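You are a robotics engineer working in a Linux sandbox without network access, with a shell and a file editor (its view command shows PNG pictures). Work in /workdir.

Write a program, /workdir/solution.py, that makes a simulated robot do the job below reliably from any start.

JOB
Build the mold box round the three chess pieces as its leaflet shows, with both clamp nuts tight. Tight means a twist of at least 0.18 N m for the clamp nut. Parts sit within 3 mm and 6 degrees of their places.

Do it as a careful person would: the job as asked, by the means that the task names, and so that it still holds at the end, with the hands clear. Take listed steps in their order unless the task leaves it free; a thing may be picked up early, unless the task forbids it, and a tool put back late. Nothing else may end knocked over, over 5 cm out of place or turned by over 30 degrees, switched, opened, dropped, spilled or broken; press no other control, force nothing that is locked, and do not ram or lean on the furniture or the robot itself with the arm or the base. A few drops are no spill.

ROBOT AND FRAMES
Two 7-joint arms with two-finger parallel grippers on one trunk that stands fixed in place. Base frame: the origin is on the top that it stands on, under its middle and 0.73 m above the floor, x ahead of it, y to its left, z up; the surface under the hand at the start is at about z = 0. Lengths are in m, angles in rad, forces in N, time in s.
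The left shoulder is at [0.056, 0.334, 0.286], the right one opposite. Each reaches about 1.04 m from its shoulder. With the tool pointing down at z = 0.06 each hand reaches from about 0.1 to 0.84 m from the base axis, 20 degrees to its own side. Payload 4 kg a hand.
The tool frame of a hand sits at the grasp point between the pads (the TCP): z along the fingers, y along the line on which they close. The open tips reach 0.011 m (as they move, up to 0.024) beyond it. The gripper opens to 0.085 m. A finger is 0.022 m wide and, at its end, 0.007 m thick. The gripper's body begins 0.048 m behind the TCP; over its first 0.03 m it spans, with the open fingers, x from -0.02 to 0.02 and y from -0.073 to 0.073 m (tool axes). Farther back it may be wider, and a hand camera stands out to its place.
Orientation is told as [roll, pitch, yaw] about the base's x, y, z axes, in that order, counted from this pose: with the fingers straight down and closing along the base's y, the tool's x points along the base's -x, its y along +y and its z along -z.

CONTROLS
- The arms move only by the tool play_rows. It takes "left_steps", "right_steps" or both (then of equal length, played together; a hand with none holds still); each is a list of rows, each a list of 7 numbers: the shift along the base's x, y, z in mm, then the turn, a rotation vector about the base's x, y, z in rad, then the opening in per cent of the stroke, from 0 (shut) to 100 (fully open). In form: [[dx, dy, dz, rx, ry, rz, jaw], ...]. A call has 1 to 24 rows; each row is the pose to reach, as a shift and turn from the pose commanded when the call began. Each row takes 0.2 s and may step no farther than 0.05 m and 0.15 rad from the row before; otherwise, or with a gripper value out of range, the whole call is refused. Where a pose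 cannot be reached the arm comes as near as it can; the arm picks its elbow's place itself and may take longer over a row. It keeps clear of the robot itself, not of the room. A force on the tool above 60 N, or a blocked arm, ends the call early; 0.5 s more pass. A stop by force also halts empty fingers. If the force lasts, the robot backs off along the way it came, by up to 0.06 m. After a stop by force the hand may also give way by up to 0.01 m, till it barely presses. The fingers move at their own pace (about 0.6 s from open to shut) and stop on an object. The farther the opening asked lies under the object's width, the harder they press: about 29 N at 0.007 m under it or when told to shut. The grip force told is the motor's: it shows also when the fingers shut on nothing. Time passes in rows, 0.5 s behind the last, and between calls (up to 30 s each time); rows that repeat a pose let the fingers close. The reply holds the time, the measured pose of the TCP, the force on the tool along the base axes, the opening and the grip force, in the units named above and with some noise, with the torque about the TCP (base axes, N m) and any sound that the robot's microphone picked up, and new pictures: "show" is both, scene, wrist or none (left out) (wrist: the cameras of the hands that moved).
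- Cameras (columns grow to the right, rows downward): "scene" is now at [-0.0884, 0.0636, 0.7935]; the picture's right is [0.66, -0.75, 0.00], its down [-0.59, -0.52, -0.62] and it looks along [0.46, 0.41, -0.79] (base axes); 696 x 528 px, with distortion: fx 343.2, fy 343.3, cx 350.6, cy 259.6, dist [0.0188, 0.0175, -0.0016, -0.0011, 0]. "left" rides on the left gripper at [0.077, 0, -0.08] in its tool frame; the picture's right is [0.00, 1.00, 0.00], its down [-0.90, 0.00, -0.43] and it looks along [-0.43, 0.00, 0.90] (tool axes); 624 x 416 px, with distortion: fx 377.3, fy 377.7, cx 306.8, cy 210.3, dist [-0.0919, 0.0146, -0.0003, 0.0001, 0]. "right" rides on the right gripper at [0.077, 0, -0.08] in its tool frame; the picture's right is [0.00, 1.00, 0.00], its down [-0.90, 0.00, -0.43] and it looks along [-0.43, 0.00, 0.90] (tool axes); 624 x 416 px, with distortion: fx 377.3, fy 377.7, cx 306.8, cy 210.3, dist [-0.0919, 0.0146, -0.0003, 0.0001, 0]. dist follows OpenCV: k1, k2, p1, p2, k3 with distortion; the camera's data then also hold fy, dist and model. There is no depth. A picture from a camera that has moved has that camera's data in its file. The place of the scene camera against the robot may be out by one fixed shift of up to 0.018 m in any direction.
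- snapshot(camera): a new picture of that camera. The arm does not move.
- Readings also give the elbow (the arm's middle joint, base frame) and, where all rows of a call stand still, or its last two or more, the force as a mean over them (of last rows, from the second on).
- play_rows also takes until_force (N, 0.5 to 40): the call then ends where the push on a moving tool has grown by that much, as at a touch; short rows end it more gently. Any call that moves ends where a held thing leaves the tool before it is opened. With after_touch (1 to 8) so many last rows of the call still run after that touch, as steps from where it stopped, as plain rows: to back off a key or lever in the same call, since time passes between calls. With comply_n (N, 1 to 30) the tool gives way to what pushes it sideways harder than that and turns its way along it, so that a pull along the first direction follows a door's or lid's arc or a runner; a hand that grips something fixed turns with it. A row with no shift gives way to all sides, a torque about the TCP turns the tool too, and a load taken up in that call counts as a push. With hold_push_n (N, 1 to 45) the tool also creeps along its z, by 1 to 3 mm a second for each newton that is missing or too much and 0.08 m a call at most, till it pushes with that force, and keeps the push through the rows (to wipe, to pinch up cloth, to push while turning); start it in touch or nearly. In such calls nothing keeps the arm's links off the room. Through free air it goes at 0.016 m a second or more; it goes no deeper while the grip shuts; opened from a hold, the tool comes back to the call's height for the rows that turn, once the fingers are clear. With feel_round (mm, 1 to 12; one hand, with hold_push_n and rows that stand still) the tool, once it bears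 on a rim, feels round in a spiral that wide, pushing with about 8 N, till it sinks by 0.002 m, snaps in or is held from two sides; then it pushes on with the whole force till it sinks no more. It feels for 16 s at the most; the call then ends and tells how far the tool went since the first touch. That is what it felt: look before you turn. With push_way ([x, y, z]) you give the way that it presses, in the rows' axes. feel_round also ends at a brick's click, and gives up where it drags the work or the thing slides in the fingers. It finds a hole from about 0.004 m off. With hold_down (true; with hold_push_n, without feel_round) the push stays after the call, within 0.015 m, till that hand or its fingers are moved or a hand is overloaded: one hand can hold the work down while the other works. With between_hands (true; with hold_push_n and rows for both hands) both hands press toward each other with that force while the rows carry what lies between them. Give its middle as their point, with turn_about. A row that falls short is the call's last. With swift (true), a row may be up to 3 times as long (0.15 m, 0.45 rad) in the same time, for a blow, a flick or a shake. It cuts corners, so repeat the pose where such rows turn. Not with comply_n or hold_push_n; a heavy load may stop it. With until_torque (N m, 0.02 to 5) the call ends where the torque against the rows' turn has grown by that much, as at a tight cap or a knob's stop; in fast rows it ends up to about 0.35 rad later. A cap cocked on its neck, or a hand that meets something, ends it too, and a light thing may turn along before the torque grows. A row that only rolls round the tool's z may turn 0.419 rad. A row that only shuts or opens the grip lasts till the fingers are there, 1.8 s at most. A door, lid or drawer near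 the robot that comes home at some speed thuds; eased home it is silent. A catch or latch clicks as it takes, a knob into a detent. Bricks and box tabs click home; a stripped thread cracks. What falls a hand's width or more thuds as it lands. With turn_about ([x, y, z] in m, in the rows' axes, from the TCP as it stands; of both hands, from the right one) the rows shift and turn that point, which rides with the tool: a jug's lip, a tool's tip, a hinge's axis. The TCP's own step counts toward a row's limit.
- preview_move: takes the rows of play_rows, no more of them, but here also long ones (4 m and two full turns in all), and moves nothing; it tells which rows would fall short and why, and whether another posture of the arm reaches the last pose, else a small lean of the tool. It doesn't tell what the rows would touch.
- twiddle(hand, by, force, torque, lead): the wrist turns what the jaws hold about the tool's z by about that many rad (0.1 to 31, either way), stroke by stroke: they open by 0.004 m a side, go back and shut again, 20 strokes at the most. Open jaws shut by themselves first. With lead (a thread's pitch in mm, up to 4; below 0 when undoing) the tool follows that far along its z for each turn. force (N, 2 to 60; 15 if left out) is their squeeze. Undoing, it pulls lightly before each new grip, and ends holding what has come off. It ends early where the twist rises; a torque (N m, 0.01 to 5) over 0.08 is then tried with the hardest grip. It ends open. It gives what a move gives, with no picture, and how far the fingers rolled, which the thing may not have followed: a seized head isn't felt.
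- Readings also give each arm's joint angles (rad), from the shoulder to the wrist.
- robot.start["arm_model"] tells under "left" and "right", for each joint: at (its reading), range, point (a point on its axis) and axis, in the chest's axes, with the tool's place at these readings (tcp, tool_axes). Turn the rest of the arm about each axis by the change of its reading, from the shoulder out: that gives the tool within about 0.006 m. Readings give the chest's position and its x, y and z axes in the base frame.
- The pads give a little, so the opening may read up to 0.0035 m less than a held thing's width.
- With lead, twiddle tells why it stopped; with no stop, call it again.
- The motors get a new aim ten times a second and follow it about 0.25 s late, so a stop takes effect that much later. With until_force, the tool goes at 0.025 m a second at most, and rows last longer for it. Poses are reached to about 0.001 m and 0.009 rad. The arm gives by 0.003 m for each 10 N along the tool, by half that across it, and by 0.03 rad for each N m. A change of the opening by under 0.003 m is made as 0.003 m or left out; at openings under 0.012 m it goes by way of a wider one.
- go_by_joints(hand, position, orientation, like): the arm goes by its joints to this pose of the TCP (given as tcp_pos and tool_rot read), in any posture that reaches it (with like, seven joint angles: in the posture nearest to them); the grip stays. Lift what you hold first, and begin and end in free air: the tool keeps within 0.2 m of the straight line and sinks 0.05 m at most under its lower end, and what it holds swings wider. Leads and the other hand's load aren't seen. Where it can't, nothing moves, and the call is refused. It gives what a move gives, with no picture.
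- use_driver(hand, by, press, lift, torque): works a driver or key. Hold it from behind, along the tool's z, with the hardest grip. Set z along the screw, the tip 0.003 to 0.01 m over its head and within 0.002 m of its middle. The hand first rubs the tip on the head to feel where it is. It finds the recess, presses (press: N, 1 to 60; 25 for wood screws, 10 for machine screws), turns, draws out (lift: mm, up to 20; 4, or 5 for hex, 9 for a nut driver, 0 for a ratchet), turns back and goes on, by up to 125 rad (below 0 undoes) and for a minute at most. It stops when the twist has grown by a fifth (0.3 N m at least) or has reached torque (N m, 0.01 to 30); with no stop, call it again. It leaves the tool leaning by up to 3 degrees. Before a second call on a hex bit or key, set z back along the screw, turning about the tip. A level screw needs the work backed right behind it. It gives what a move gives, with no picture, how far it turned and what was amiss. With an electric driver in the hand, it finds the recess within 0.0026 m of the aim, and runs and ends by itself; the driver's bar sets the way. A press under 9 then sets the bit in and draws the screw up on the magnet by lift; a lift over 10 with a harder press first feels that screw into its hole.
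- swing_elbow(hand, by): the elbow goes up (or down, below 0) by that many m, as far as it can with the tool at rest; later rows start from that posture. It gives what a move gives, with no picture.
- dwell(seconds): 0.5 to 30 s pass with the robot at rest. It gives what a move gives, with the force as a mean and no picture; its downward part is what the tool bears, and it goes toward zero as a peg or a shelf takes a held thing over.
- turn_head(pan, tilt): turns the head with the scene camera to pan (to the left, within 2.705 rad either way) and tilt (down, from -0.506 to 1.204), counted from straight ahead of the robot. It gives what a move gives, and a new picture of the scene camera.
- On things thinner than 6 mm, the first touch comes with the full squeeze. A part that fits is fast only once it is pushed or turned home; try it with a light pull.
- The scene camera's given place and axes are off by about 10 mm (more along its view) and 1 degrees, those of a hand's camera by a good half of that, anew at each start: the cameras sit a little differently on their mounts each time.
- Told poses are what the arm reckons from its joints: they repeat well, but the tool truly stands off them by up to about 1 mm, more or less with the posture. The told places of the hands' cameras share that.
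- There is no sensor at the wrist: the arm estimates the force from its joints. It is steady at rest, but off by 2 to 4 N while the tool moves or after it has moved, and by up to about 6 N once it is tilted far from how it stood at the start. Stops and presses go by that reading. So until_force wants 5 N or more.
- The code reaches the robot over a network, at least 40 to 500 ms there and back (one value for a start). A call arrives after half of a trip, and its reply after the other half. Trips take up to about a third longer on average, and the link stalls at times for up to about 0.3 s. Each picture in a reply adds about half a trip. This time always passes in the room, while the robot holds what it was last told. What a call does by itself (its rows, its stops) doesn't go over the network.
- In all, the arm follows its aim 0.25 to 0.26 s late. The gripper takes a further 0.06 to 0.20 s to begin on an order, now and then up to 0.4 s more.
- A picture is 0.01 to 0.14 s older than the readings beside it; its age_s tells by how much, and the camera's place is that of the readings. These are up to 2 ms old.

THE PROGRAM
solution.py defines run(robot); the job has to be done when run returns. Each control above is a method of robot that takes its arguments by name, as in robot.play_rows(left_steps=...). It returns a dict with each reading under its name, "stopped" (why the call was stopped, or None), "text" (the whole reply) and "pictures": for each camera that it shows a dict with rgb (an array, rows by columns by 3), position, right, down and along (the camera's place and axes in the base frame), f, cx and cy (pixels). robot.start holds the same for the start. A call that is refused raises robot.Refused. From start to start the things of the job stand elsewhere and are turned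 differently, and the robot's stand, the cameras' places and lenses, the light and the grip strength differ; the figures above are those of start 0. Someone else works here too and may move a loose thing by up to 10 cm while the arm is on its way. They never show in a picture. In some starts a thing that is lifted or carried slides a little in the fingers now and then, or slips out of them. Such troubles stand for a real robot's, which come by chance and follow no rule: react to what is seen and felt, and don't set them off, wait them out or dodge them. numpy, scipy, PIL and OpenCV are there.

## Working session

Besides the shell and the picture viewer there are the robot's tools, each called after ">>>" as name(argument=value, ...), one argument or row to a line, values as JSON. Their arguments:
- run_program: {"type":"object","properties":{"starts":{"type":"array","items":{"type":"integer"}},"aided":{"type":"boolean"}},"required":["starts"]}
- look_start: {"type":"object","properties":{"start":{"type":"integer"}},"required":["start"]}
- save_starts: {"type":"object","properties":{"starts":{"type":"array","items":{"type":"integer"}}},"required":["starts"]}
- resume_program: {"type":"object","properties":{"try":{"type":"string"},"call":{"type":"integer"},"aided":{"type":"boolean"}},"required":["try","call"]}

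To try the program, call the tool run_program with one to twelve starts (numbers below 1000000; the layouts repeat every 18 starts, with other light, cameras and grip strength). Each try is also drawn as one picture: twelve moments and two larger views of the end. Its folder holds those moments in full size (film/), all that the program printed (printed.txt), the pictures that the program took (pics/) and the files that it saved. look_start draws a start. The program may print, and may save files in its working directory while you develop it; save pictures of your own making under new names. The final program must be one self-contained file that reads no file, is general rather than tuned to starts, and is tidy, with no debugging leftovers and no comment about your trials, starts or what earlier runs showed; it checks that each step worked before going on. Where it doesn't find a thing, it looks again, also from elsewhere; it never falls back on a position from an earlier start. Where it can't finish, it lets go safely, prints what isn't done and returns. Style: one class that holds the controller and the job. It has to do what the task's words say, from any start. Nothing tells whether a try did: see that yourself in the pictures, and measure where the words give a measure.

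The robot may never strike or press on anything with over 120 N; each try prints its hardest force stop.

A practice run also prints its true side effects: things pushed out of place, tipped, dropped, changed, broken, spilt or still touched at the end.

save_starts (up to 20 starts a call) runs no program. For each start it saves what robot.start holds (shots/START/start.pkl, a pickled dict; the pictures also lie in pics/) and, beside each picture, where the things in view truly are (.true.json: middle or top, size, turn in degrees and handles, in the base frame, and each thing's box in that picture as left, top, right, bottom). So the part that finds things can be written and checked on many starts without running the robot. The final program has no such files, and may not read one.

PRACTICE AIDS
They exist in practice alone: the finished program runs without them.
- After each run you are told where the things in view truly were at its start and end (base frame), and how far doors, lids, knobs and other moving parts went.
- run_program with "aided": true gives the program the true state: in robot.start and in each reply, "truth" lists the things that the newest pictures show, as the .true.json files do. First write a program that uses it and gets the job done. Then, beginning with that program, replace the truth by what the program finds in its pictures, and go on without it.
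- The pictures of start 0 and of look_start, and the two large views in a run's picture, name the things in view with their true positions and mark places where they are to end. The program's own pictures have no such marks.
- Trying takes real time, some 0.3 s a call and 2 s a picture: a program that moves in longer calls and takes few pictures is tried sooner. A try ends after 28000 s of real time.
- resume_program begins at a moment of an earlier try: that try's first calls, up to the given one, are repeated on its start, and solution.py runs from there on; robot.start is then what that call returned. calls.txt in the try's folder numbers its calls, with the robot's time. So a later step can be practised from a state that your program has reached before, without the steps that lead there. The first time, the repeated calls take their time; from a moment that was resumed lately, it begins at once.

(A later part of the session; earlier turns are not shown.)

```bash
cd /workdir; wc -l src/*; cat dev/build.sh; cat src/00_head.py; sed -n 1,420p src/50_class.py
```

```text
    17 src/00_head.py
   147 src/10_geometry.py
   253 src/20_models.py
   211 src/30_arm.py
   498 src/40_vision.py
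  1097 src/50_class.py
  2223 total
#!/bin/bash
cd /workdir; cat src/*.py > solution.py; for h in "$@"; do cat dev/$h >> solution.py; done; python3 -c "import ast;ast.parse(open('solution.py').read())"
"""Builds the mold box round the three chess pieces.

The order is the leaflet's: chess pieces, corner posts, walls, top frame, clamp nuts.
Parts are found by their colour and measured by fitting their outlines in the pictures
of the hand cameras, which are first calibrated on the mold base. Each part is looked at
before it is taken, again in the hand over its seat, and once more after it is let go.
"""
from functools import cache
from itertools import product
from types import SimpleNamespace

import cv2
import numpy as np
from scipy.optimize import least_squares
from scipy.spatial import Delaunay, KDTree
from scipy.spatial.transform import Rotation



# ----------------------------------------------------------------------------
# The job
# ----------------------------------------------------------------------------

FLIGHT = 0.112          # the least height of the hand and its load on their way, above the studs
HIGH = 0.42             # a height from which the arm may go by its joints, above the leaflets
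MOST_LEAN = 1.08        # rad from straight down that the tool may lean
MOST_ROLL = 1.9         # rad that the upper arm may roll before it counts as turned over
TOUCH = 9               # N that end a careful descent
AWKWARD = 4.5           # the cost of a plan above which a stop on the way is thought of
SAG = 0.02              # m by which a load that has shifted may hang lower
CRANK_OPENING = 0.036   # m between the pads as they swing round a nut
PITCH = 1.0             # mm a turn, of the studs' thread
SNUG, TIGHT, FIRM = 0.12, 0.18, 0.21    # N m: a nut that bears, the least that will do, and the aim
SETBACKS = 16           # how many steps may go wrong before the job is given up
ROUNDS, TIME_LIMIT = 120, 3600          # the most steps and seconds that it may take


class MoldBoxBuilder:
    """The controller and the job. A step that goes wrong raises RuntimeError and is tried anew."""

    def __init__(self, robot):
        self.robot = robot
        self.readings = dict(robot.start)
        chest = pose_of(robot.start["chest position"], np.array(robot.start["chest axes"]).T)
        self.arms = {hand: arm_of(robot.start["arm_model"][hand], chest) for hand in HANDS}
        self.trunk, self.feet = trunk_cloud(self.arms.values()), trunk_bodies(self.arms.values())
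        self.parked = {hand: self.arm_cloud(hand) for hand in HANDS}
        self.jaws = {hand: STROKE for hand in HANDS}
        self.casts = {camera: [] for camera in HANDS + ("scene",)}
        self.mounts = {}
        self.active = None
        self.load = None
        self.table, self.base = thing_of("table", np.eye(4)), thing_of("base", np.eye(4))
        self.seats = leaflet_seats(self.base)
        self.things, self.overview, self.album = [], [], []
        self.area = np.zeros((0, 2))
        self.last_seen = {}
        self.failed, self.layovers = [], []
        self.upset = False
        self.clamped = self.tight = False

    # ---- Controller ----

    def call(self, control, **arguments):
        try:
            reply = getattr(self.robot, control)(**arguments)
        except self.robot.Refused as refusal:
            raise RuntimeError(f"{control} was refused: {refusal}") from refusal
        self.readings.update(reply)
        return reply

    def tool(self, hand):
        return pose_of(self.readings[hand + "_tcp_pos"], tool_rotation(*self.readings[hand + "_tool_rot"][::-1]))

    def joints(self, hand):
        return np.array(self.readings[hand + "_joint angles"])

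    def width(self, hand):
        return self.readings[hand + "_gripper_width"]

    def row(self, hand, pose, opening):
        step = step_between(self.tool(hand), pose)
        return np.r_[1000 * step[:3], step[3:], 100 * opening / STROKE].tolist()

    def play(self, hand, poses, **options):
        """Plays one row for each pose; tells whether the hand got to the last."""
        for batch in np.array_split(np.array(poses), (len(poses) + 23) // 24):
            rows = [self.row(hand, pose, self.jaws[hand]) for pose in batch]
            stopped = self.call("play_rows", **{hand + "_steps": rows}, **options)["stopped"]
            if stopped or (np.abs(step_between(self.tool(hand), batch[-1])) > [0.005] * 3 + [0.04] * 3).any():
                return False
        return True

    def follow_path(self, hand, path, stride=0.03):
        return self.play(hand, paced(path, stride, True) + path[-1:])

    def move(self, hand, goal, stride=0.03):
        return self.follow_path(hand, line(self.tool(hand), goal), stride)

    def descend(self, hand, goal, stride=0.005):
        """Goes straight to a pose, or to where the hand or its load first bears on something."""
        return self.play(hand, paced(line(self.tool(hand), goal), stride, False), until_force=TOUCH)

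    def at_height(self, hand, z):
        return shifted(self.tool(hand), UP * (z - self.tool(hand)[2, 3]))

    def set_jaws(self, hand, opening):
        self.jaws[hand] = min(opening, STROKE)
        self.play(hand, [self.tool(hand)] * 2)

    def hand_boxes(self, hand):
        return gripper_boxes(self.load.width if self.load else self.jaws[hand])

    def flight(self):
        return max([FLIGHT] + [height_of(KINDS[part.kind], part.pose)[1] + 0.012 for part in self.things if part.astray])

    def headroom(self, hand, pose):
        """How far the hand and its load are above the height of flight."""
        low = lowest(pose, self.hand_boxes(hand))
        if self.load:
            low = min(low, height_of(KINDS[self.load.kind], pose @ self.load.grip)[0])
        return low - self.flight()

    def rise(self, hand):
        """Takes the hand straight up to the height of flight."""
        short = -self.headroom(hand, self.tool(hand))
        if short > 0.002:
            self.move(hand, shifted(self.tool(hand), UP * short), 0.015)

    def arm_cloud(self, hand):
        tool, elbow = self.tool(hand), self.readings[hand + "_elbow"]
        wrist = carry(tool, (0, 0, -0.31))
        return np.vstack([rod(self.arms[hand].shoulder, elbow, 0.07), rod(elbow, wrist, 0.06),
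                          rod(wrist, carry(tool, (0, 0, -0.08)), 0.11)])

    def cloud(self, hand=None, without=(), above=-1.0):
        """Points on all that a hand could run into while the other one is parked."""
        points = np.vstack([carry(thing.pose, KINDS[thing.kind].cloud) for thing in all_but(self.things, without)]
                           + [self.trunk] + [self.parked[other] for other in HANDS if hand not in (None, other)])
        return points[points[:, 2] > above]

    def forearm_clear(self, hand, joints):
        elbow, wrist = chain(self.arms[hand], joints)[0][[3, 5]]
        return min(elbow[2], wrist[2]) > 0.34 or all(
            distance_to_line(carry(leaflet.pose, KINDS["leaflet"].cloud), elbow, wrist) > 0.062
            for leaflet in self.known("leaflet"))

    def passable(self, hand, path, cloud):
        """Whether the joints can follow a path without turning the arm over, and with all of it in the clear."""
        arm, joints, boxes = self.arms[hand], self.joints(hand), self.hand_boxes(hand)
        least, most_roll = min(slack(arm, joints) - 0.01, 0.05), max(abs(joints[2]) + 0.2, MOST_ROLL)
        for pose in path:
            joints = follow(arm, joints, pose, 6)
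            if slack(arm, joints) < least or abs(joints[2]) > most_roll or not self.forearm_clear(hand, joints):
                return False
        poses = path[::2] + path[-1:]
        gaps = [box_gap(pose, boxes, cloud) for pose in poses]
        if self.load:
            gaps = np.minimum(gaps, [box_gap(pose @ self.load.grip, KINDS[self.load.kind].box, cloud) for pose in poses])
        return min(gaps) >= min(0.012, gaps[0] - 0.002, gaps[-1] - 0.002)

    def porch(self, hand, pose, cloud):
        """A pose beside a cramped one, turned alike, where the hand has more room."""
        options = [pose] + [shifted(pose, (*step, 0)) for step in circle(0.08, sides=12)]
        cramped = box_gap(pose, self.hand_boxes(hand), cloud) < 0.03
        return min(options, key=lambda option: self.strain(hand, option, STROKE, cloud)[0]) if cramped else pose

    def find_route(self, hand, goal):
        start, cloud = self.tool(hand), self.cloud(hand, above=FLIGHT - 0.01)
        floor = max(pose[2, 3] - self.headroom(hand, pose) for pose in (start, goal))
        ends = [(start, goal), (self.porch(hand, start, cloud), self.porch(hand, goal, cloud))]
        for height, extra_turn, (first, last), pivot in product(
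                (floor, floor + 0.07, floor + 0.19), (0, 2 * np.pi, -2 * np.pi), ends, (None, self.arms[hand].shoulder)):
            path = line(start, first)[:-1] + route(first, last, height, extra_turn, pivot) + line(last, goal)[1:]
            if self.passable(hand, path, cloud):
                return path
        return None

    def bearing(self, hand, pose):
        """The direction from a shoulder to the wrist, kept off the mast between the arms."""
        bearing = np.arctan2(*(carry(pose, (0, 0, -0.31)) - self.arms[hand].shoulder)[1::-1])
        return max(bearing, -1.2) if hand == "left" else min(bearing, 1.2)

    def resting_pose(self, hand, bearing, radius, yaw):
        return pose_of(self.arms[hand].shoulder * [1, 1, 0] + [radius * np.cos(bearing), radius * np.sin(bearing), HIGH],
                       tool_rotation(yaw))

    def swing(self, hand, joints):
        """Goes by the joints to a posture high up; tells whether the robot found a way."""
        pose = chain(self.arms[hand], joints)[2]
        if min(pose[2, 3], self.tool(hand)[2, 3]) < HIGH - 0.04:
            return False
        try:
            self.call("go_by_joints", hand=hand, position=pose[:3, 3].tolist(), orientation=tool_angles(pose).tolist(),
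                      like=joints.tolist())
        except RuntimeError:
            return False
        return True

    def unwind(self, hand, bearing, radius=0.4):
        """Goes high up and from there to an easy posture at a bearing, in short stages if need be."""
        arm, pose = self.arms[hand], self.tool(hand)
        if pose[2, 3] < HIGH - 0.02:
            high = self.resting_pose(hand, self.bearing(hand, pose), 0.4, tool_angles(pose)[2])
            self.follow_path(hand, self.find_route(hand, high) or route(pose, high, HIGH, 0))
        goal = upright_posture(arm, self.resting_pose(hand, bearing, radius, bearing + np.pi))
        if not self.swing(hand, goal):
            start = self.joints(hand)
            for stage in np.linspace(start, goal, int(np.abs(goal - start).max() / 0.8) + 2)[1:]:
                self.swing(hand, stage)

    def travel(self, hand, goal):
        """Takes a hand through free air to a pose, with the other hand parked."""
        if self.active not in (None, hand):
            self.park(self.active)
        self.active = hand
        self.rise(hand)
        for attempt in range(3):
            self.check_load(hand)
            rolled_over = abs(self.joints(hand)[2]) > MOST_ROLL and not self.load and attempt == 0
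            path = None if rolled_over else self.find_route(hand, goal)
            arrived = path is not None and self.follow_path(hand, path, 0.03 if self.load else 0.045)
            self.check_load(hand)
            if arrived:
                if abs(self.joints(hand)[2]) > 0.5:
                    self.call("swing_elbow", hand=hand, by=0.3)
                return
            if path and self.readings["stopped"]:
                met = np.argmin([np.abs(step_between(self.tool(hand), pose)).sum() for pose in path])
                self.follow_path(hand, [self.tool(hand)] + path[met::-1])
                raise RuntimeError(f"the {hand} arm met something on its way")
            self.unwind(hand, self.bearing(hand, goal))
        raise RuntimeError(f"the {hand} hand found no way")

    def park(self, hand):
        self.rise(hand)
        self.unwind(hand, 1.6 if hand == "left" else -1.6, 0.27)
        self.parked[hand], self.active = self.arm_cloud(hand), None

    def strain(self, hand, pose, opening, cloud, least=0.001):
        """How awkward a pose is for the joints and how cramped (infinite where it can't be had), and its posture."""
        joints = upright_posture(self.arms[hand], pose)
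        margin = slack(self.arms[hand], joints)
        gap = box_gap(pose, gripper_boxes(opening), cloud) if margin > 0.08 and self.forearm_clear(hand, joints) else 0
        return 0.08 / margin + 0.004 / gap if gap > least else np.inf, joints

    def effort(self, hand, joints):
        """How far a hand has to go and to turn for a posture."""
        return 0.06 * np.abs(joints - self.joints(hand)).max() + (0.3 if self.active not in (None, hand) else 0)

    # ---- Looking ----

    def look(self, camera, picture=None):
        picture = picture or self.robot.snapshot(camera=camera)["pictures"][camera]
        self.casts[camera].append(colour_cast(picture["rgb"]))
        view = view_of(picture, np.median(self.casts[camera], axis=0))
        view.camera, view.pose = camera, view.told @ self.mounts.get(camera, np.eye(4))
        if camera in HANDS:
            view.fingers, view.yaw = [(finger_mesh(self.width(camera)), self.tool(camera))], tool_angles(self.tool(camera))[2]
        return view

    def look_round(self):
        """Pictures of the whole table from the head."""
        return [self.look("scene", self.call("turn_head", pan=pan, tilt=1.0)["pictures"]["scene"])
                for pan in (0.75, 0.0, -0.75)]

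    def bodies(self, *without):
        if self.load:
            self.load.pose = self.tool(self.active) @ self.load.grip
        return [body_of(thing) for thing in all_but(self.things + [self.load], without) if thing] + self.feet

    def vantages(self, hand, target, distance, unlike, aslant):
        """Poses from which a hand's camera sees a point, best first, from other sides than some earlier views."""
        cloud, found = self.cloud(hand, above=FLIGHT - 0.01), []
        for slant in sorted((0.0, 0.3, -0.3, 0.6, -0.6, 0.9, -0.9), key=lambda slant: abs(slant - aslant)):
            for yaw in np.arange(0.15, 2 * np.pi, np.pi / 8):
                pose = aimed_tool(target, distance * (1 + 0.4 * slant ** 2), yaw, slant)
                pose = shifted(pose, (carry(pose, CAMERA_AT) - target) * max(0, -self.headroom(hand, pose))
                               / (carry(pose, CAMERA_AT) - target)[2])
                cost, joints = self.strain(hand, pose, STROKE, cloud, 0.02)
                camera = carry(pose, CAMERA_AT)
                if cost < np.inf and distance_to_line(cloud, 0.6 * target + 0.4 * camera, camera) > 0.025:
                    cost += sum(np.exp(3 * np.cos(yaw - view.yaw) - 3) for view in unlike)
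                    found.append((cost + abs(slant - aslant) + self.effort(hand, joints), pose))
            if len(found) >= 10:
                break
        return sorted(found, key=lambda option: option[0])

    def look_at(self, target, distance, hands=None, unlike=(), aslant=0.0):
        """A picture of a point from the hand that is best placed for it, or None."""
        options = [(cost, hand, pose) for hand in hands or ([self.active] if self.load else self.mounts)
                   for cost, pose in self.vantages(hand, target, distance, unlike, aslant)[:2]]
        loaded = self.load
        for _, hand, pose in sorted(options, key=lambda option: option[0])[:2]:
            try:
                self.travel(hand, pose)
                return self.look(hand)
            except RuntimeError as trouble:
                if loaded and not self.load:
                    raise
                print(trouble)
        return None

    def looks_at(self, target, distance, count, aslant=0.0, earlier=()):
        """Some earlier pictures of a point, and so many more from other sides."""
        views = list(earlier)
        for _ in range(count):
            view = self.look_at(target, distance, unlike=views, aslant=aslant)
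            views += [view] if view else []
        return views

    def fit_holder(self, holder, view, pose, doubt, reaches=(8, 4, 2.5)):
        """Fits the rack by its walls, or the base with its posts and frame; under a held frame, with all its parts."""
        things = self.riders(holder) or [holder]
        if holder is self.base:
            things = [holder] + [part for part in self.riders(holder)
                                 if self.holds("frame") or part.kind in ("post", "frame")]
        return fit([view], mesh_on(holder.pose, things), pose, doubt, self.bodies(*things), reaches)

    def find_base(self, view):
        """The base's pose as one picture shows it, from afar or with a camera yet to be calibrated."""
        pose = search([view], KINDS["base"], [body_of(leaflet) for leaflet in self.known("leaflet")])[0]
        if np.cos(yaw_of(pose) - yaw_of(self.base.pose)) < 0:
            pose = pose @ flat_pose(0, 0, 0, np.pi)
        results = []
        for yaw in (0,) if any(seat.part for seat in self.seats) else (0, np.pi):
            rough = self.fit_holder(self.base, view, pose @ flat_pose(0, 0, 0, yaw), doubt_of(12, 12, 1, 4), (16, 12, 6))
            results.append(self.fit_holder(self.base, view, rough.pose, doubt_of(5, 5, 2, 2), (6, 3, 2.5)))
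        return min(results, key=lambda result: result.miss)

    def calibrate(self):
        """Finds how each hand's camera sits on its mount, from looks at the base from all round."""
        sightings, self.album = [], []
        for hand in HANDS:
            views = []
            for along in (0.05, -0.05, 0.03, -0.03, 0.0, 0.0):
                view = self.look_at(carry(self.base.pose, (along, 0, 0)), 0.27 + 0.01 * len(views), [hand], views)
                if view is None:
                    break
                views.append(view)
                result = self.find_base(view)
                if result.support > 0.7:
                    self.album.append(view)
                    sightings.append((hand, view.told, inverse(view.pose) @ result.pose))
                    self.base.pose = levelled(result.pose, 0)
                if sum(sighting[0] == hand for sighting in sightings) == 4:
                    break
        if len(sightings) < 3:
            raise RuntimeError("the mold base was not seen well enough")
        self.base.pose, mounts, error = solve_mounts(sightings, self.base.pose)
        if error > 0.004:
            raise RuntimeError("the looks at the mold base don't agree")
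        self.mounts = mounts
        for view in self.album:
            view.pose = view.told @ mounts[view.camera]

    def get_bearings(self):
        """Finds the leaflets and the base from the head, then calibrates the hand cameras."""
        for hand in HANDS:
            self.move(hand, self.at_height(hand, HIGH))
            self.park(hand)
        self.things, self.overview = [], self.look_round()
        for _ in range(4):
            pose, score = search(self.overview, KINDS["leaflet"], self.bodies())
            if score < 0.6:
                break
            result = fit(self.overview, KINDS["leaflet"].mesh, pose, doubt_of(25, 0.5, 0.3, 10), self.bodies(), (16, 10, 6, 3))
            self.things.append(thing_of("leaflet", result.pose))
        self.base.pose, score = search(self.overview, KINDS["base"], self.bodies())
        if score < 0.25:
            raise RuntimeError("the mold base is not in sight")
        self.things.append(self.base)
        self.call("turn_head", pan=float(np.arctan2(*self.base.pose[1::-1, 3])), tilt=1.0)
        self.calibrate()

    def survey(self):
        """Looks over the table round the base till all the kit is found."""
        for name in ("frame", "rack"):
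            self.locate(name, self.overview + self.album)
        for view in self.album:
            self.notice(view)
        for target in self.lookouts(self.base.pose[:3, 3])[1:]:
            if not any(self.missing(seat.kind) for seat in self.seats):
                break
            view = self.look_at(target, 0.42)
            if view:
                self.album.append(view)
                for name in ("frame", "rack"):
                    self.locate(name, [view])
                self.notice(view)
        for leaflet in self.known("leaflet"):
            results = [fit(self.album, KINDS["leaflet"].mesh, leaflet.pose @ flat_pose(*shift), doubt_of(15, 0.5, 0.3, 3),
                           self.bodies(leaflet), (16, 8, 4, 2.5)) for shift in ((0, 0), *circle(0.015, sides=4))]
            best = max(results, key=lambda result: result.support)
            if best.support > 0.35:
                leaflet.pose = best.pose
        standing = [thing for thing in self.things if thing.kind in ("base", "rack", "frame", "post") or (
            thing.kind in PARTS[IVORY] and sum(agreement(view, *body_of(thing))[0] > 0.6 for view in self.album) > 1)]
        self.area = np.vstack([carry(thing.pose, KINDS[thing.kind].mesh.points)[:, :2] for thing in standing])

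    def near_kit(self, point):
        return -0.05 < point[0] < 0.8 and np.linalg.norm(point[:2] - self.base.pose[:2, 3]) < KIT_RADIUS

    def lookouts(self, centre):
        """Points of the table round the base to look at, nearest to a centre first."""
        points = [centre * [1, 1, 0] + [0.2 * i, 0.24 * j, 0] for i, j in product(range(-4, 5), repeat=2)]
        points = [point for point in points if self.near_kit(point)]
        return sorted(points, key=lambda point: np.linalg.norm(point - centre) + (point[0] < 0.02))

    def locate(self, name, views):
        """Finds the rack or the frame, if it is still missing, roughly in some pictures; then measures it."""
        near = self.base.pose[:3, 3]
        pose, score = (None, 0) if self.known(name) else search(views, KINDS[name], self.bodies(), near)
        views = self.looks_at(pose[:3, 3], 0.33, 2) if score > 0.3 else []
        pose, score = search(views, KINDS[name], self.bodies(), near) if views else (None, 0)
        if score > 0.4:
            self.things += (fit_rack if name == "rack" else fit_frame)(views, pose, self.bodies())
        if not self.known("rest"):
            self.things += [thing_of("rest", levelled(frame.pose, 0)) for frame in self.known("frame")]
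        self.album += views

    # ---- Keeping track of things ----

    def known(self, kind):
        return [thing for thing in self.things if thing.kind == kind]

    def holds(self, kind):
        return self.load is not None and self.load.kind == kind

    def loose(self, kind):
        return all_but(self.known(kind), [seat.part for seat in self.seats])

    def riders(self, holder):
        """The parts that sit in the base or in the rack."""
        if holder is self.base:
            return [seat.part for seat in self.seats if seat.part]
        return [wall for name in PARTS[ORANGE] for wall in self.loose(name) if not wall.astray]
```

```bash
cd /workdir; sed -n 420,790p src/50_class.py
```

```text
        return [wall for name in PARTS[ORANGE] for wall in self.loose(name) if not wall.astray]

    def spare(self, kind):
        return len(self.known(kind)) - sum(seat.kind == kind for seat in self.seats)

    def missing(self, kind):
        return self.spare(kind) < 0

    def forget(self, part):
        self.things, self.last_seen[part.kind] = all_but(self.things, [part]), middle_of(part)

    def review(self, view, colour):
        """Brings the small loose parts of a colour up to date with a picture."""
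        names = SMALL_PARTS[colour]
        for part in [part for name in names for part in self.loose(name) if not part.astray]:
            distance = np.linalg.norm(middle_of(part) - view.pose[:3, 3])
            score, seen = agreement(view, *body_of(part), self.bodies(part))
            farther = distance > 1.1 * part.seen_from
            if seen < 0.7 or (score > 0.8 and farther) or distance > 0.6:
                continue
            pixel = project(view, carry(part.pose, KINDS[part.kind].cloud.mean(0)))
            found = recognise(view, pixel, [part.kind] if farther else names, part.pose[2, 3], self.bodies(part))
            if found:
                adopt(part, view, *found)
            elif score < 0.5 or (distance < 0.3 and not part.sure):
                self.forget(part)

    def notice(self, view):
        """Reviews the small loose parts in a picture, and takes note of new ones that stand on the table."""
        for colour, names in SMALL_PARTS.items():
            self.review(view, colour)
            for pixel in blobs(view, colour, self.bodies()):
                found = recognise(view, pixel, names, 0.0, self.bodies())
                if found and self.near_kit(found[1][:3, 3]) and all(
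                        box_gap(thing.pose, KINDS[thing.kind].box, carry(found[1], [(0, 0, 0.003)])) > 0.006
                        for thing in self.things if thing.kind not in ("leaflet", "frame", "rest")):
                    self.things.append(thing_of(None, np.eye(4)))
                    adopt(self.things[-1], view, *found)

    def seek(self, name):
        """Looks for a part, near where it was last seen, then farther off and from other sides."""
        colour = next(colour for colour, names in PARTS.items() if name in names)
        centre, views = self.last_seen.get(name, self.base.pose[:3, 3]), []
        for part in [part for other in SMALL_PARTS.get(colour, ()) for part in self.loose(other)]:
            near = name in self.last_seen and np.linalg.norm(middle_of(part) - centre) < 0.15
            if part.astray or (near and not part.sure):
                self.forget(part)
        for part in [part for other in SMALL_PARTS.get(colour, ()) if self.spare(other) > 0 for part in self.loose(other)]:
            for view in self.looks_at(middle_of(part), 0.22, 1, 0.3):
                self.notice(view)
            if not self.missing(name):
                return
        for distance in (0.38, 0.3):
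            tried = []
            for target in [centre * [1, 1, 0]] + self.lookouts(centre):
                view = self.look_at(target, distance, unlike=views[-2:])
                if view is None:
                    continue
                views.append(view)
                if colour in SMALL_PARTS:
                    self.review(view, colour)
                else:
                    self.locate("frame" if name == "frame" else "rack", [view])
                for spot in sorted((on_level(view, pixel, 0.02) for pixel in blobs(view, colour, self.bodies())),
                                   key=lambda spot: np.linalg.norm(spot - centre)):
                    names = [other for other in PARTS[colour] if self.missing(other)]
                    new = self.near_kit(spot) and all(np.linalg.norm(spot - other) > 0.03 for other in tried)
                    if names and new and len(tried) < 8:
                        tried.append(spot)
                        ends = [on_level(view, project(view, spot), z) for z in (0, 0.08)]
                        self.examine(names, np.linspace(*ends, 64))
                if not any(self.missing(other) for other in PARTS[colour]):
                    return
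            if not self.missing(name):
                return
        raise RuntimeError(f"no {name} was found")

    def examine(self, names, spots, part=None):
        """Looks from three sides at what lies near a row of spots, or at a known part, and takes note of it."""
        target = spots[np.abs(spots[:, 2] - 0.02).argmin()]
        distance = 0.2 + 1.2 * max(0, KINDS[names[-1]].half.max() - 0.04)
        colour = next(colour for colour in PARTS if names[0] in PARTS[colour])
        views, guesses = self.looks_at(target, distance, 1, 0.6), []
        if not part and views and shows_nothing(views[0], spots, colour, self.bodies()):
            return
        views = self.looks_at(target, distance, 2, 0.6, views)
        if part:
            self.forget(part)
            guesses = [part.pose]
        elif colour == ORANGE:
            guesses = [pose_at(slot) for slot in self.stops(names[0], np.eye(3), [])]
        found = len(views) > 1 and make_out(views, names, spots, self.bodies(), guesses)
        if found and all(np.linalg.norm(middle_of(other) - middle_of(thing_of(*found))) > 0.005
                         for name in names for other in self.known(name)):
            self.settle(*found)

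    def settle(self, name, pose):
        """Takes note of a part: it is in a free seat, or in the rack, or stands upright, or else it is astray."""
        kind, part = KINDS[name], thing_of(name, pose)
        upright = min((pose @ way for way in kind.turns), key=tilt_of)
        seats = [seat for seat in self.seats if seat.kind == name and seat.part is None
                 and apart(upright, pose_at(seat)) < 0.004
                 and abs(upright[2, 3] - seat.pose[2, 3]) < 0.003 + seat.stop * seat.threaded]
        slots = [slot for rack in self.known("rack") if "wall" in name for slot in rack_places(rack, name, np.eye(3))
                 if np.abs((inverse(pose_at(slot)) @ upright)[1:3, 3]).max() < 0.003 and apart(upright, pose_at(slot)) < 0.04]
        if tilt_of(upright) < 0.1 and seats:
            seats[0].part, part.pose = part, pose_at(seats[0])
        elif tilt_of(upright) < 0.1 and slots:
            part.pose = pose_at(slots[0]) @ flat_pose((inverse(pose_at(slots[0])) @ upright)[0, 3], 0)
        elif name == "frame":
            part.pose = upright
        elif tilt_of(upright) < 0.1 and "wall" not in name:
            part.pose = grounded(kind, levelled(upright))
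        else:
            part.astray = part.sure = True
            if len(kind.spins) == ROUND:
                part.pose = pose @ flat_pose(0, 0, 0, np.arctan2(pose[2, 1], pose[2, 0]))
            elif "wall" in name:
                part.pose = laid_flat(kind, pose)
        self.things.append(part)

    def track(self, holder, view, guess=None):
        """Brings the pose of the base or the rack, and of the parts in it, up to date; tells whether it was seen."""
        start = holder.pose if guess is None else guess
        firm = 0.33 if holder is not self.base else 0.25 if self.holds("frame") else 0.45
        for doubt, count in ((doubt_of(1, 0.4, 0.1, 0.15), 40), (doubt_of(3, 0.4, 0.1, 1.5), 120)):
            result = self.fit_holder(holder, view, start, doubt)
            if result.support > 0.55 and result.firmness > firm and result.count >= count:
                pose = levelled(result.pose, 0)
                for part in self.riders(holder):
                    part.pose = pose @ inverse(holder.pose) @ part.pose
                holder.pose = pose
                return True
        return False

    def watch_base(self, views):
        """Adds a picture of the whole base to some views; the base is searched for if it has been moved."""
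        for distance in (0.3, 0.36, 0.42):
            view = self.look_at(self.base.pose[:3, 3], distance, unlike=views)
            if view is not None:
                views.append(view)
                if self.track(self.base, view) or self.track(self.base, view, levelled(self.find_base(view).pose, 0)):
                    return view
        raise RuntimeError("the mold base was not found")

    def sits(self, seat, view):
        """Whether a picture shows a seat's part in place, or None where too little of it is in sight."""
        part, others = seat.part, self.bodies(seat.part)
        if "wall" in seat.kind:
            return shows_wall(view, part, others)
        result = fit([view], KINDS[seat.kind].face, part.pose, doubt_of(1.5, 0.5, 0.5, 1.5), others, (6, 3, 2.5))
        if result.count < 40:
            return None
        return bool(result.support > 0.45 and apart(result.pose, part.pose) < 0.0025)

    def looks_right(self, view, newest):
        """Whether a picture shows the newest part in its seat, and no other one out of place."""
        return self.track(self.base, view) and self.sits(newest, view) and not any(
            self.sits(seat, view) is False for seat in all_but(self.seats, [newest]) if seat.part)

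    def inspect(self):
        """Looks at the parts on the base; a seat whose part is plainly not in it is free again."""
        seats, views = [seat for seat in self.seats if seat.part], []
        verdicts, covered = [[] for _ in seats], any(seat.kind == "frame" for seat in seats)
        for _ in range(3):
            view = self.watch_base(views)
            for seat, said in zip(seats, verdicts):
                said.append(True in said or self.sits(seat, view))
            if all(True in said or (covered and False not in said) for said in verdicts):
                return
        for seat, said in zip(seats, verdicts):
            if True not in said and said.count(False) >= 2:
                print(f"a {seat.kind} is not in its seat")
                self.forget(seat.part)
                seat.part, self.clamped, self.tight = None, False, False

    # ---- Planning ----

    def hover_over(self, kind, pose, grasp, width):
        """The tool's pose over a grasp, high enough for the part to clear everything."""
        low = min(lowest(pose @ grasp, gripper_boxes(width)), height_of(kind, pose)[0])
        return shifted(pose @ grasp, UP * (self.flight() - low))

    def handling(self, hand, kind, pose, grasp, width, room, cloud):
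        """The strain of holding a part at a pose in this grasp and of the way up from there, and the posture."""
        opening = min(width + room, STROKE)
        cost, joints = self.strain(hand, pose @ grasp, opening, cloud)
        if cost < np.inf:
            cost = max(cost, self.strain(hand, self.hover_over(kind, pose, grasp, width), opening, cloud)[0])
        return cost, joints

    def mistrust(self, hand, pose):
        """How like a grasp is to those that went wrong."""
        return sum(np.exp(4 * np.trace(pose[:3, :3].T @ other[:3, :3]) - 12) for used, other in self.failed
                   if used == hand and apart(pose, other) < 0.02)

    def toll(self, part, place):
        """The cost of taking a part to a place; it grows each time that one has been put down there on its way.

        A part astray is first stood up, for a sure grasp; only a wall may go straight to its seat if need be.
        """
        if part.astray and place.holder is self.base:
            return AWKWARD if "wall" in part.kind else np.inf
        return place.toll + 2 * sum(np.allclose(pose_at(place), pose, atol=0.02) for pose in self.layovers)

    def plan(self, parts, places, gone=(), enough=0.0, memo=None, cramped=False):
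        """The easiest way to take one of the parts to one of the places, or None; a cost under `enough` will do."""
        if not places:
            return None
        kind, grasps = KINDS[parts[0].kind], grasps_of(parts[0].kind, cramped)
        ways = [(place, place.pose @ way) for place in places for way in kind.turns[:1 if cramped else None]]
        ends = [shifted(place.holder.pose @ way, UP * place.stop) for place, way in ways]
        leans = np.array([leans_of(grasps, end, 0, 0.01 if place.threaded else MOST_LEAN, 0.7 if cramped else 0.1)
                          + self.toll(parts[0], place) for end, (place, _) in zip(ends, ways)])
        picks, clouds, memo, best = [], {}, {} if memo is None else memo, SimpleNamespace(cost=np.inf)

        def arrival(hand, n, k, w):
            key = hand, n, ((ends[w] @ grasps.poses[k]).round(3) + 0.0).tobytes()
            if key not in memo:
                memo[key] = self.handling(hand, kind, ends[w], grasps.poses[k], grasps.widths[k], kind.room,
                                          clouds[hand, n])
            return memo[key]

        for (n, part), hand in product(enumerate(parts), self.mounts):
            floor = height_of(kind, part.pose)[0] if part.astray else 0
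            clouds[hand, n] = self.cloud(hand, [part, *gone])
            for twist in [0] if part.astray else kind.twists:
                costs = leans_of(grasps, part.pose, floor, MOST_LEAN, 0.7) + grasps.poor + 4 * abs(twist)
                bounds, twist = costs + leans.min(0) + 0.4, flat_pose(0, 0, 0, twist)
                picks += [(bounds[k], costs[k], hand, n, twist, k) for k in np.flatnonzero(bounds < np.inf)]
        for bound, cost, hand, n, twist, k in sorted(picks, key=lambda pick: pick[0]):
            if best.cost <= max(bound, enough):
                break
            part, grasp, width = parts[n], grasps.poses[k], grasps.widths[k]
            if enough and all(arrival(hand, n, k, w)[0] == np.inf for w in np.flatnonzero(leans[:, k] < np.inf)):
                continue
            strain, joints = self.handling(hand, kind, part.pose @ twist, grasp, width, grasps.room, clouds[hand, n])
            if strain == np.inf:
                continue
            cost += strain + self.effort(hand, joints) + self.mistrust(hand, part.pose @ twist @ grasp)
            for w in np.argsort(leans[:, k]):
                if cost + leans[w, k] + 0.2 >= best.cost:
                    break
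                strain, posture = arrival(hand, n, k, w)
                total = cost + leans[w, k] + strain + (0.04 * np.abs(posture - joints).max() if strain < np.inf else 0)
                if total < best.cost:
                    best = SimpleNamespace(cost=total, hand=hand, part=part, grasp=twist @ grasp, twist=twist,
                                           width=width, opening=min(width + grasps.room, STROKE), cramped=cramped,
                                           place=ways[w][0], way=ways[w][1])
        return best if best.cost < np.inf else None

    def plan_for(self, parts, seats):
        """A plan to take a part to a seat, or else to a stop from where it can be brought nearer to one."""
        name, goals, plan = parts[0].kind, list(seats), self.plan(parts, seats)
        gone, memo = parts if len(parts) == 1 else [], {}
        for stance in KINDS[name].stances if plan is None or plan.cost > AWKWARD else ():
            stops = self.stops(name, stance, gone)
            for stop in stops:
                onward = self.plan([thing_of(name, pose_at(stop), stop.astray)], goals, gone, AWKWARD, memo)
                stop.toll = onward.cost if onward else np.inf
            stops = [stop for stop in stops if stop.toll < np.inf]
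            detour = self.plan(parts, stops)
            if detour:
                return detour if plan is None or detour.cost < plan.cost - 1 else plan
            goals += stops
        return plan

    def plan_step(self, seats):
        """A plan for one of a step's parts. Those astray come first, but may wait if they are not on the base."""
        names = dict.fromkeys(seat.kind for seat in seats)
        groups = [[part] for name in names for part in self.loose(name) if part.astray]
        groups += filter(None, ([part for part in self.loose(name) if not part.astray] for name in names))
        for parts in groups:
            plan = self.plan_for(parts, [seat for seat in seats if seat.kind == parts[0].kind])
            if plan or (parts[0].astray and box_gap(self.base.pose, KINDS["base"].box, [middle_of(parts[0])]) < 0.01):
                break
        plan = plan or self.plan_to_free(parts[0])
        if plan is None:
            for part in parts:
                self.forget(part)
            raise RuntimeError(f"there is no way to take the {parts[0].kind}")
        return plan

    def plan_to_free(self, part):
        """A plan to lift a part out of a cramped spot as it lies, or else to take a neighbour out of its way."""
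        def gap(other):
            return box_gap(other.pose, KINDS[other.kind].box, carry(part.pose, KINDS[part.kind].cloud), 0.07)

        near = [other for names in SMALL_PARTS.values() for name in names for other in self.loose(name) if gap(other) < 0.07]
        for thing in [part] + sorted(all_but(near, [part]), key=gap):
            plan = self.plan([thing], self.table_places(thing.kind, thing.pose[:3, :3], [thing], 12), cramped=True)
            if plan:
                return plan
        return None

    def stops(self, name, stance, gone):
        """Free places where a part can be put down in a stance: a wall on edge in the rack, all else on the table."""
        if "wall" not in name or abs(stance[2, 1]) > 0.5:
            return self.table_places(name, stance, gone, 1 if stance[2, 2] > 0.9 and len(KINDS[name].turns) == ROUND else 6)
        racks = self.known("rack")
        cloud = self.cloud(None, gone + racks)
        return [place for rack in racks for place in rack_places(rack, name, stance)
                if box_gap(pose_at(place), KINDS[name].box, cloud) > 0.008]

    def table_places(self, name, stance, gone, bearings):
        """Free places on the table for a part in a stance, at so many bearings each."""
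        kind, cloud = KINDS[name], self.cloud(None, gone)
        poses = [resting(kind, turn((0, 0, 2 * np.pi * k / bearings)) @ stance, (*spot, 0))
                 for spot in self.free_spots(cloud) for k in range(bearings)]
        return [place_of(name, self.table, pose, astray=stance[2, 2] < 0.999 or "wall" in name)
                for pose in poses if box_gap(pose, kind.box, cloud) > 0.008]

    def free_spots(self, cloud):
        """A few points of the table among the kit's things that have room round them and are easy to reach."""
        grid = np.dstack(np.meshgrid(*map(np.arange, self.area.min(0), self.area.max(0), (0.015, 0.015)))).reshape(-1, 2)
        grid = grid[Delaunay(self.area).find_simplex(grid) >= 0]
        room = KDTree(cloud[cloud[:, 2] < 0.15, :2]).query(grid)[0]
        reach = np.abs([np.linalg.norm(grid - arm.shoulder[:2], axis=1) - 0.45 for arm in self.arms.values()])
        costs, spots = np.where(room > 0.03, reach.min(0) + 0.3 * reach.max(0) - 5 * room.clip(0, 0.08), np.inf), []
        while len(spots) < 6 and costs.min() < np.inf:
            spots.append(grid[costs.argmin()])
            costs[np.linalg.norm(grid - spots[-1], axis=1) < 0.07] = np.inf
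        return spots

    # ---- Handling ----

    def measure(self, part, view):
        """Brings a part's pose up to date from close by; tells whether it is sure."""
        if part.astray:
            part.sure = shows_part(view, part, self.bodies(part))
        elif part.kind == "frame":
            result = fit([view], *body_of(part), doubt_of(4, 2, 3, 3), self.bodies(part), axes=part.pose)
            part.sure = result.support > 0.6
            if part.sure:
                part.pose = grounded(KINDS["frame"], result.pose)
        elif "wall" in part.kind:
            part.sure = self.track(self.known("rack")[0], view)
        self.notice(view)
        part.doubts += not part.sure
        if part.doubts >= 3:
            self.forget(part)
        return part.sure and any(thing is part for thing in self.things)

    def approach(self, seats):
        """Hovers over a part for one of the seats; returns the plan once a close look bears it out, else None."""
        plan = self.plan_step(seats)
        name, kind = plan.part.kind, KINDS[plan.part.kind]
        places = [seat for seat in seats if seat.kind == name] if plan.place.holder is self.base else [plan.place]
        for _ in range(4):
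            part, hand = plan.part, plan.hand
            self.jaws[hand] = plan.opening
            self.failed.append((hand, part.pose @ plan.grasp))
            self.travel(hand, self.hover_over(kind, part.pose, plan.grasp, plan.width))
            if not self.measure(part, self.look(hand)) or part.kind != name:
                return None
            self.failed.pop()
            plan = self.plan([part], places, cramped=plan.cramped)
            if plan is None:
                return None
            step = step_between(self.tool(hand), self.hover_over(kind, part.pose, plan.grasp, plan.width))
            if plan.hand == hand and np.linalg.norm(step[:3]) < 0.02 and np.linalg.norm(step[3:]) < 0.3:
                return plan
        return None

    def check_load(self, hand):
        if self.load and self.width(hand) < self.load.width - 0.0042:
            name, self.load = self.load.kind, None
            self.last_seen[name] = self.tool(hand)[:3, 3] * [1, 1, 0]
            raise RuntimeError(f"the {name} slipped out of the fingers")

    def reach_round(self, hand, part, grasp):
```

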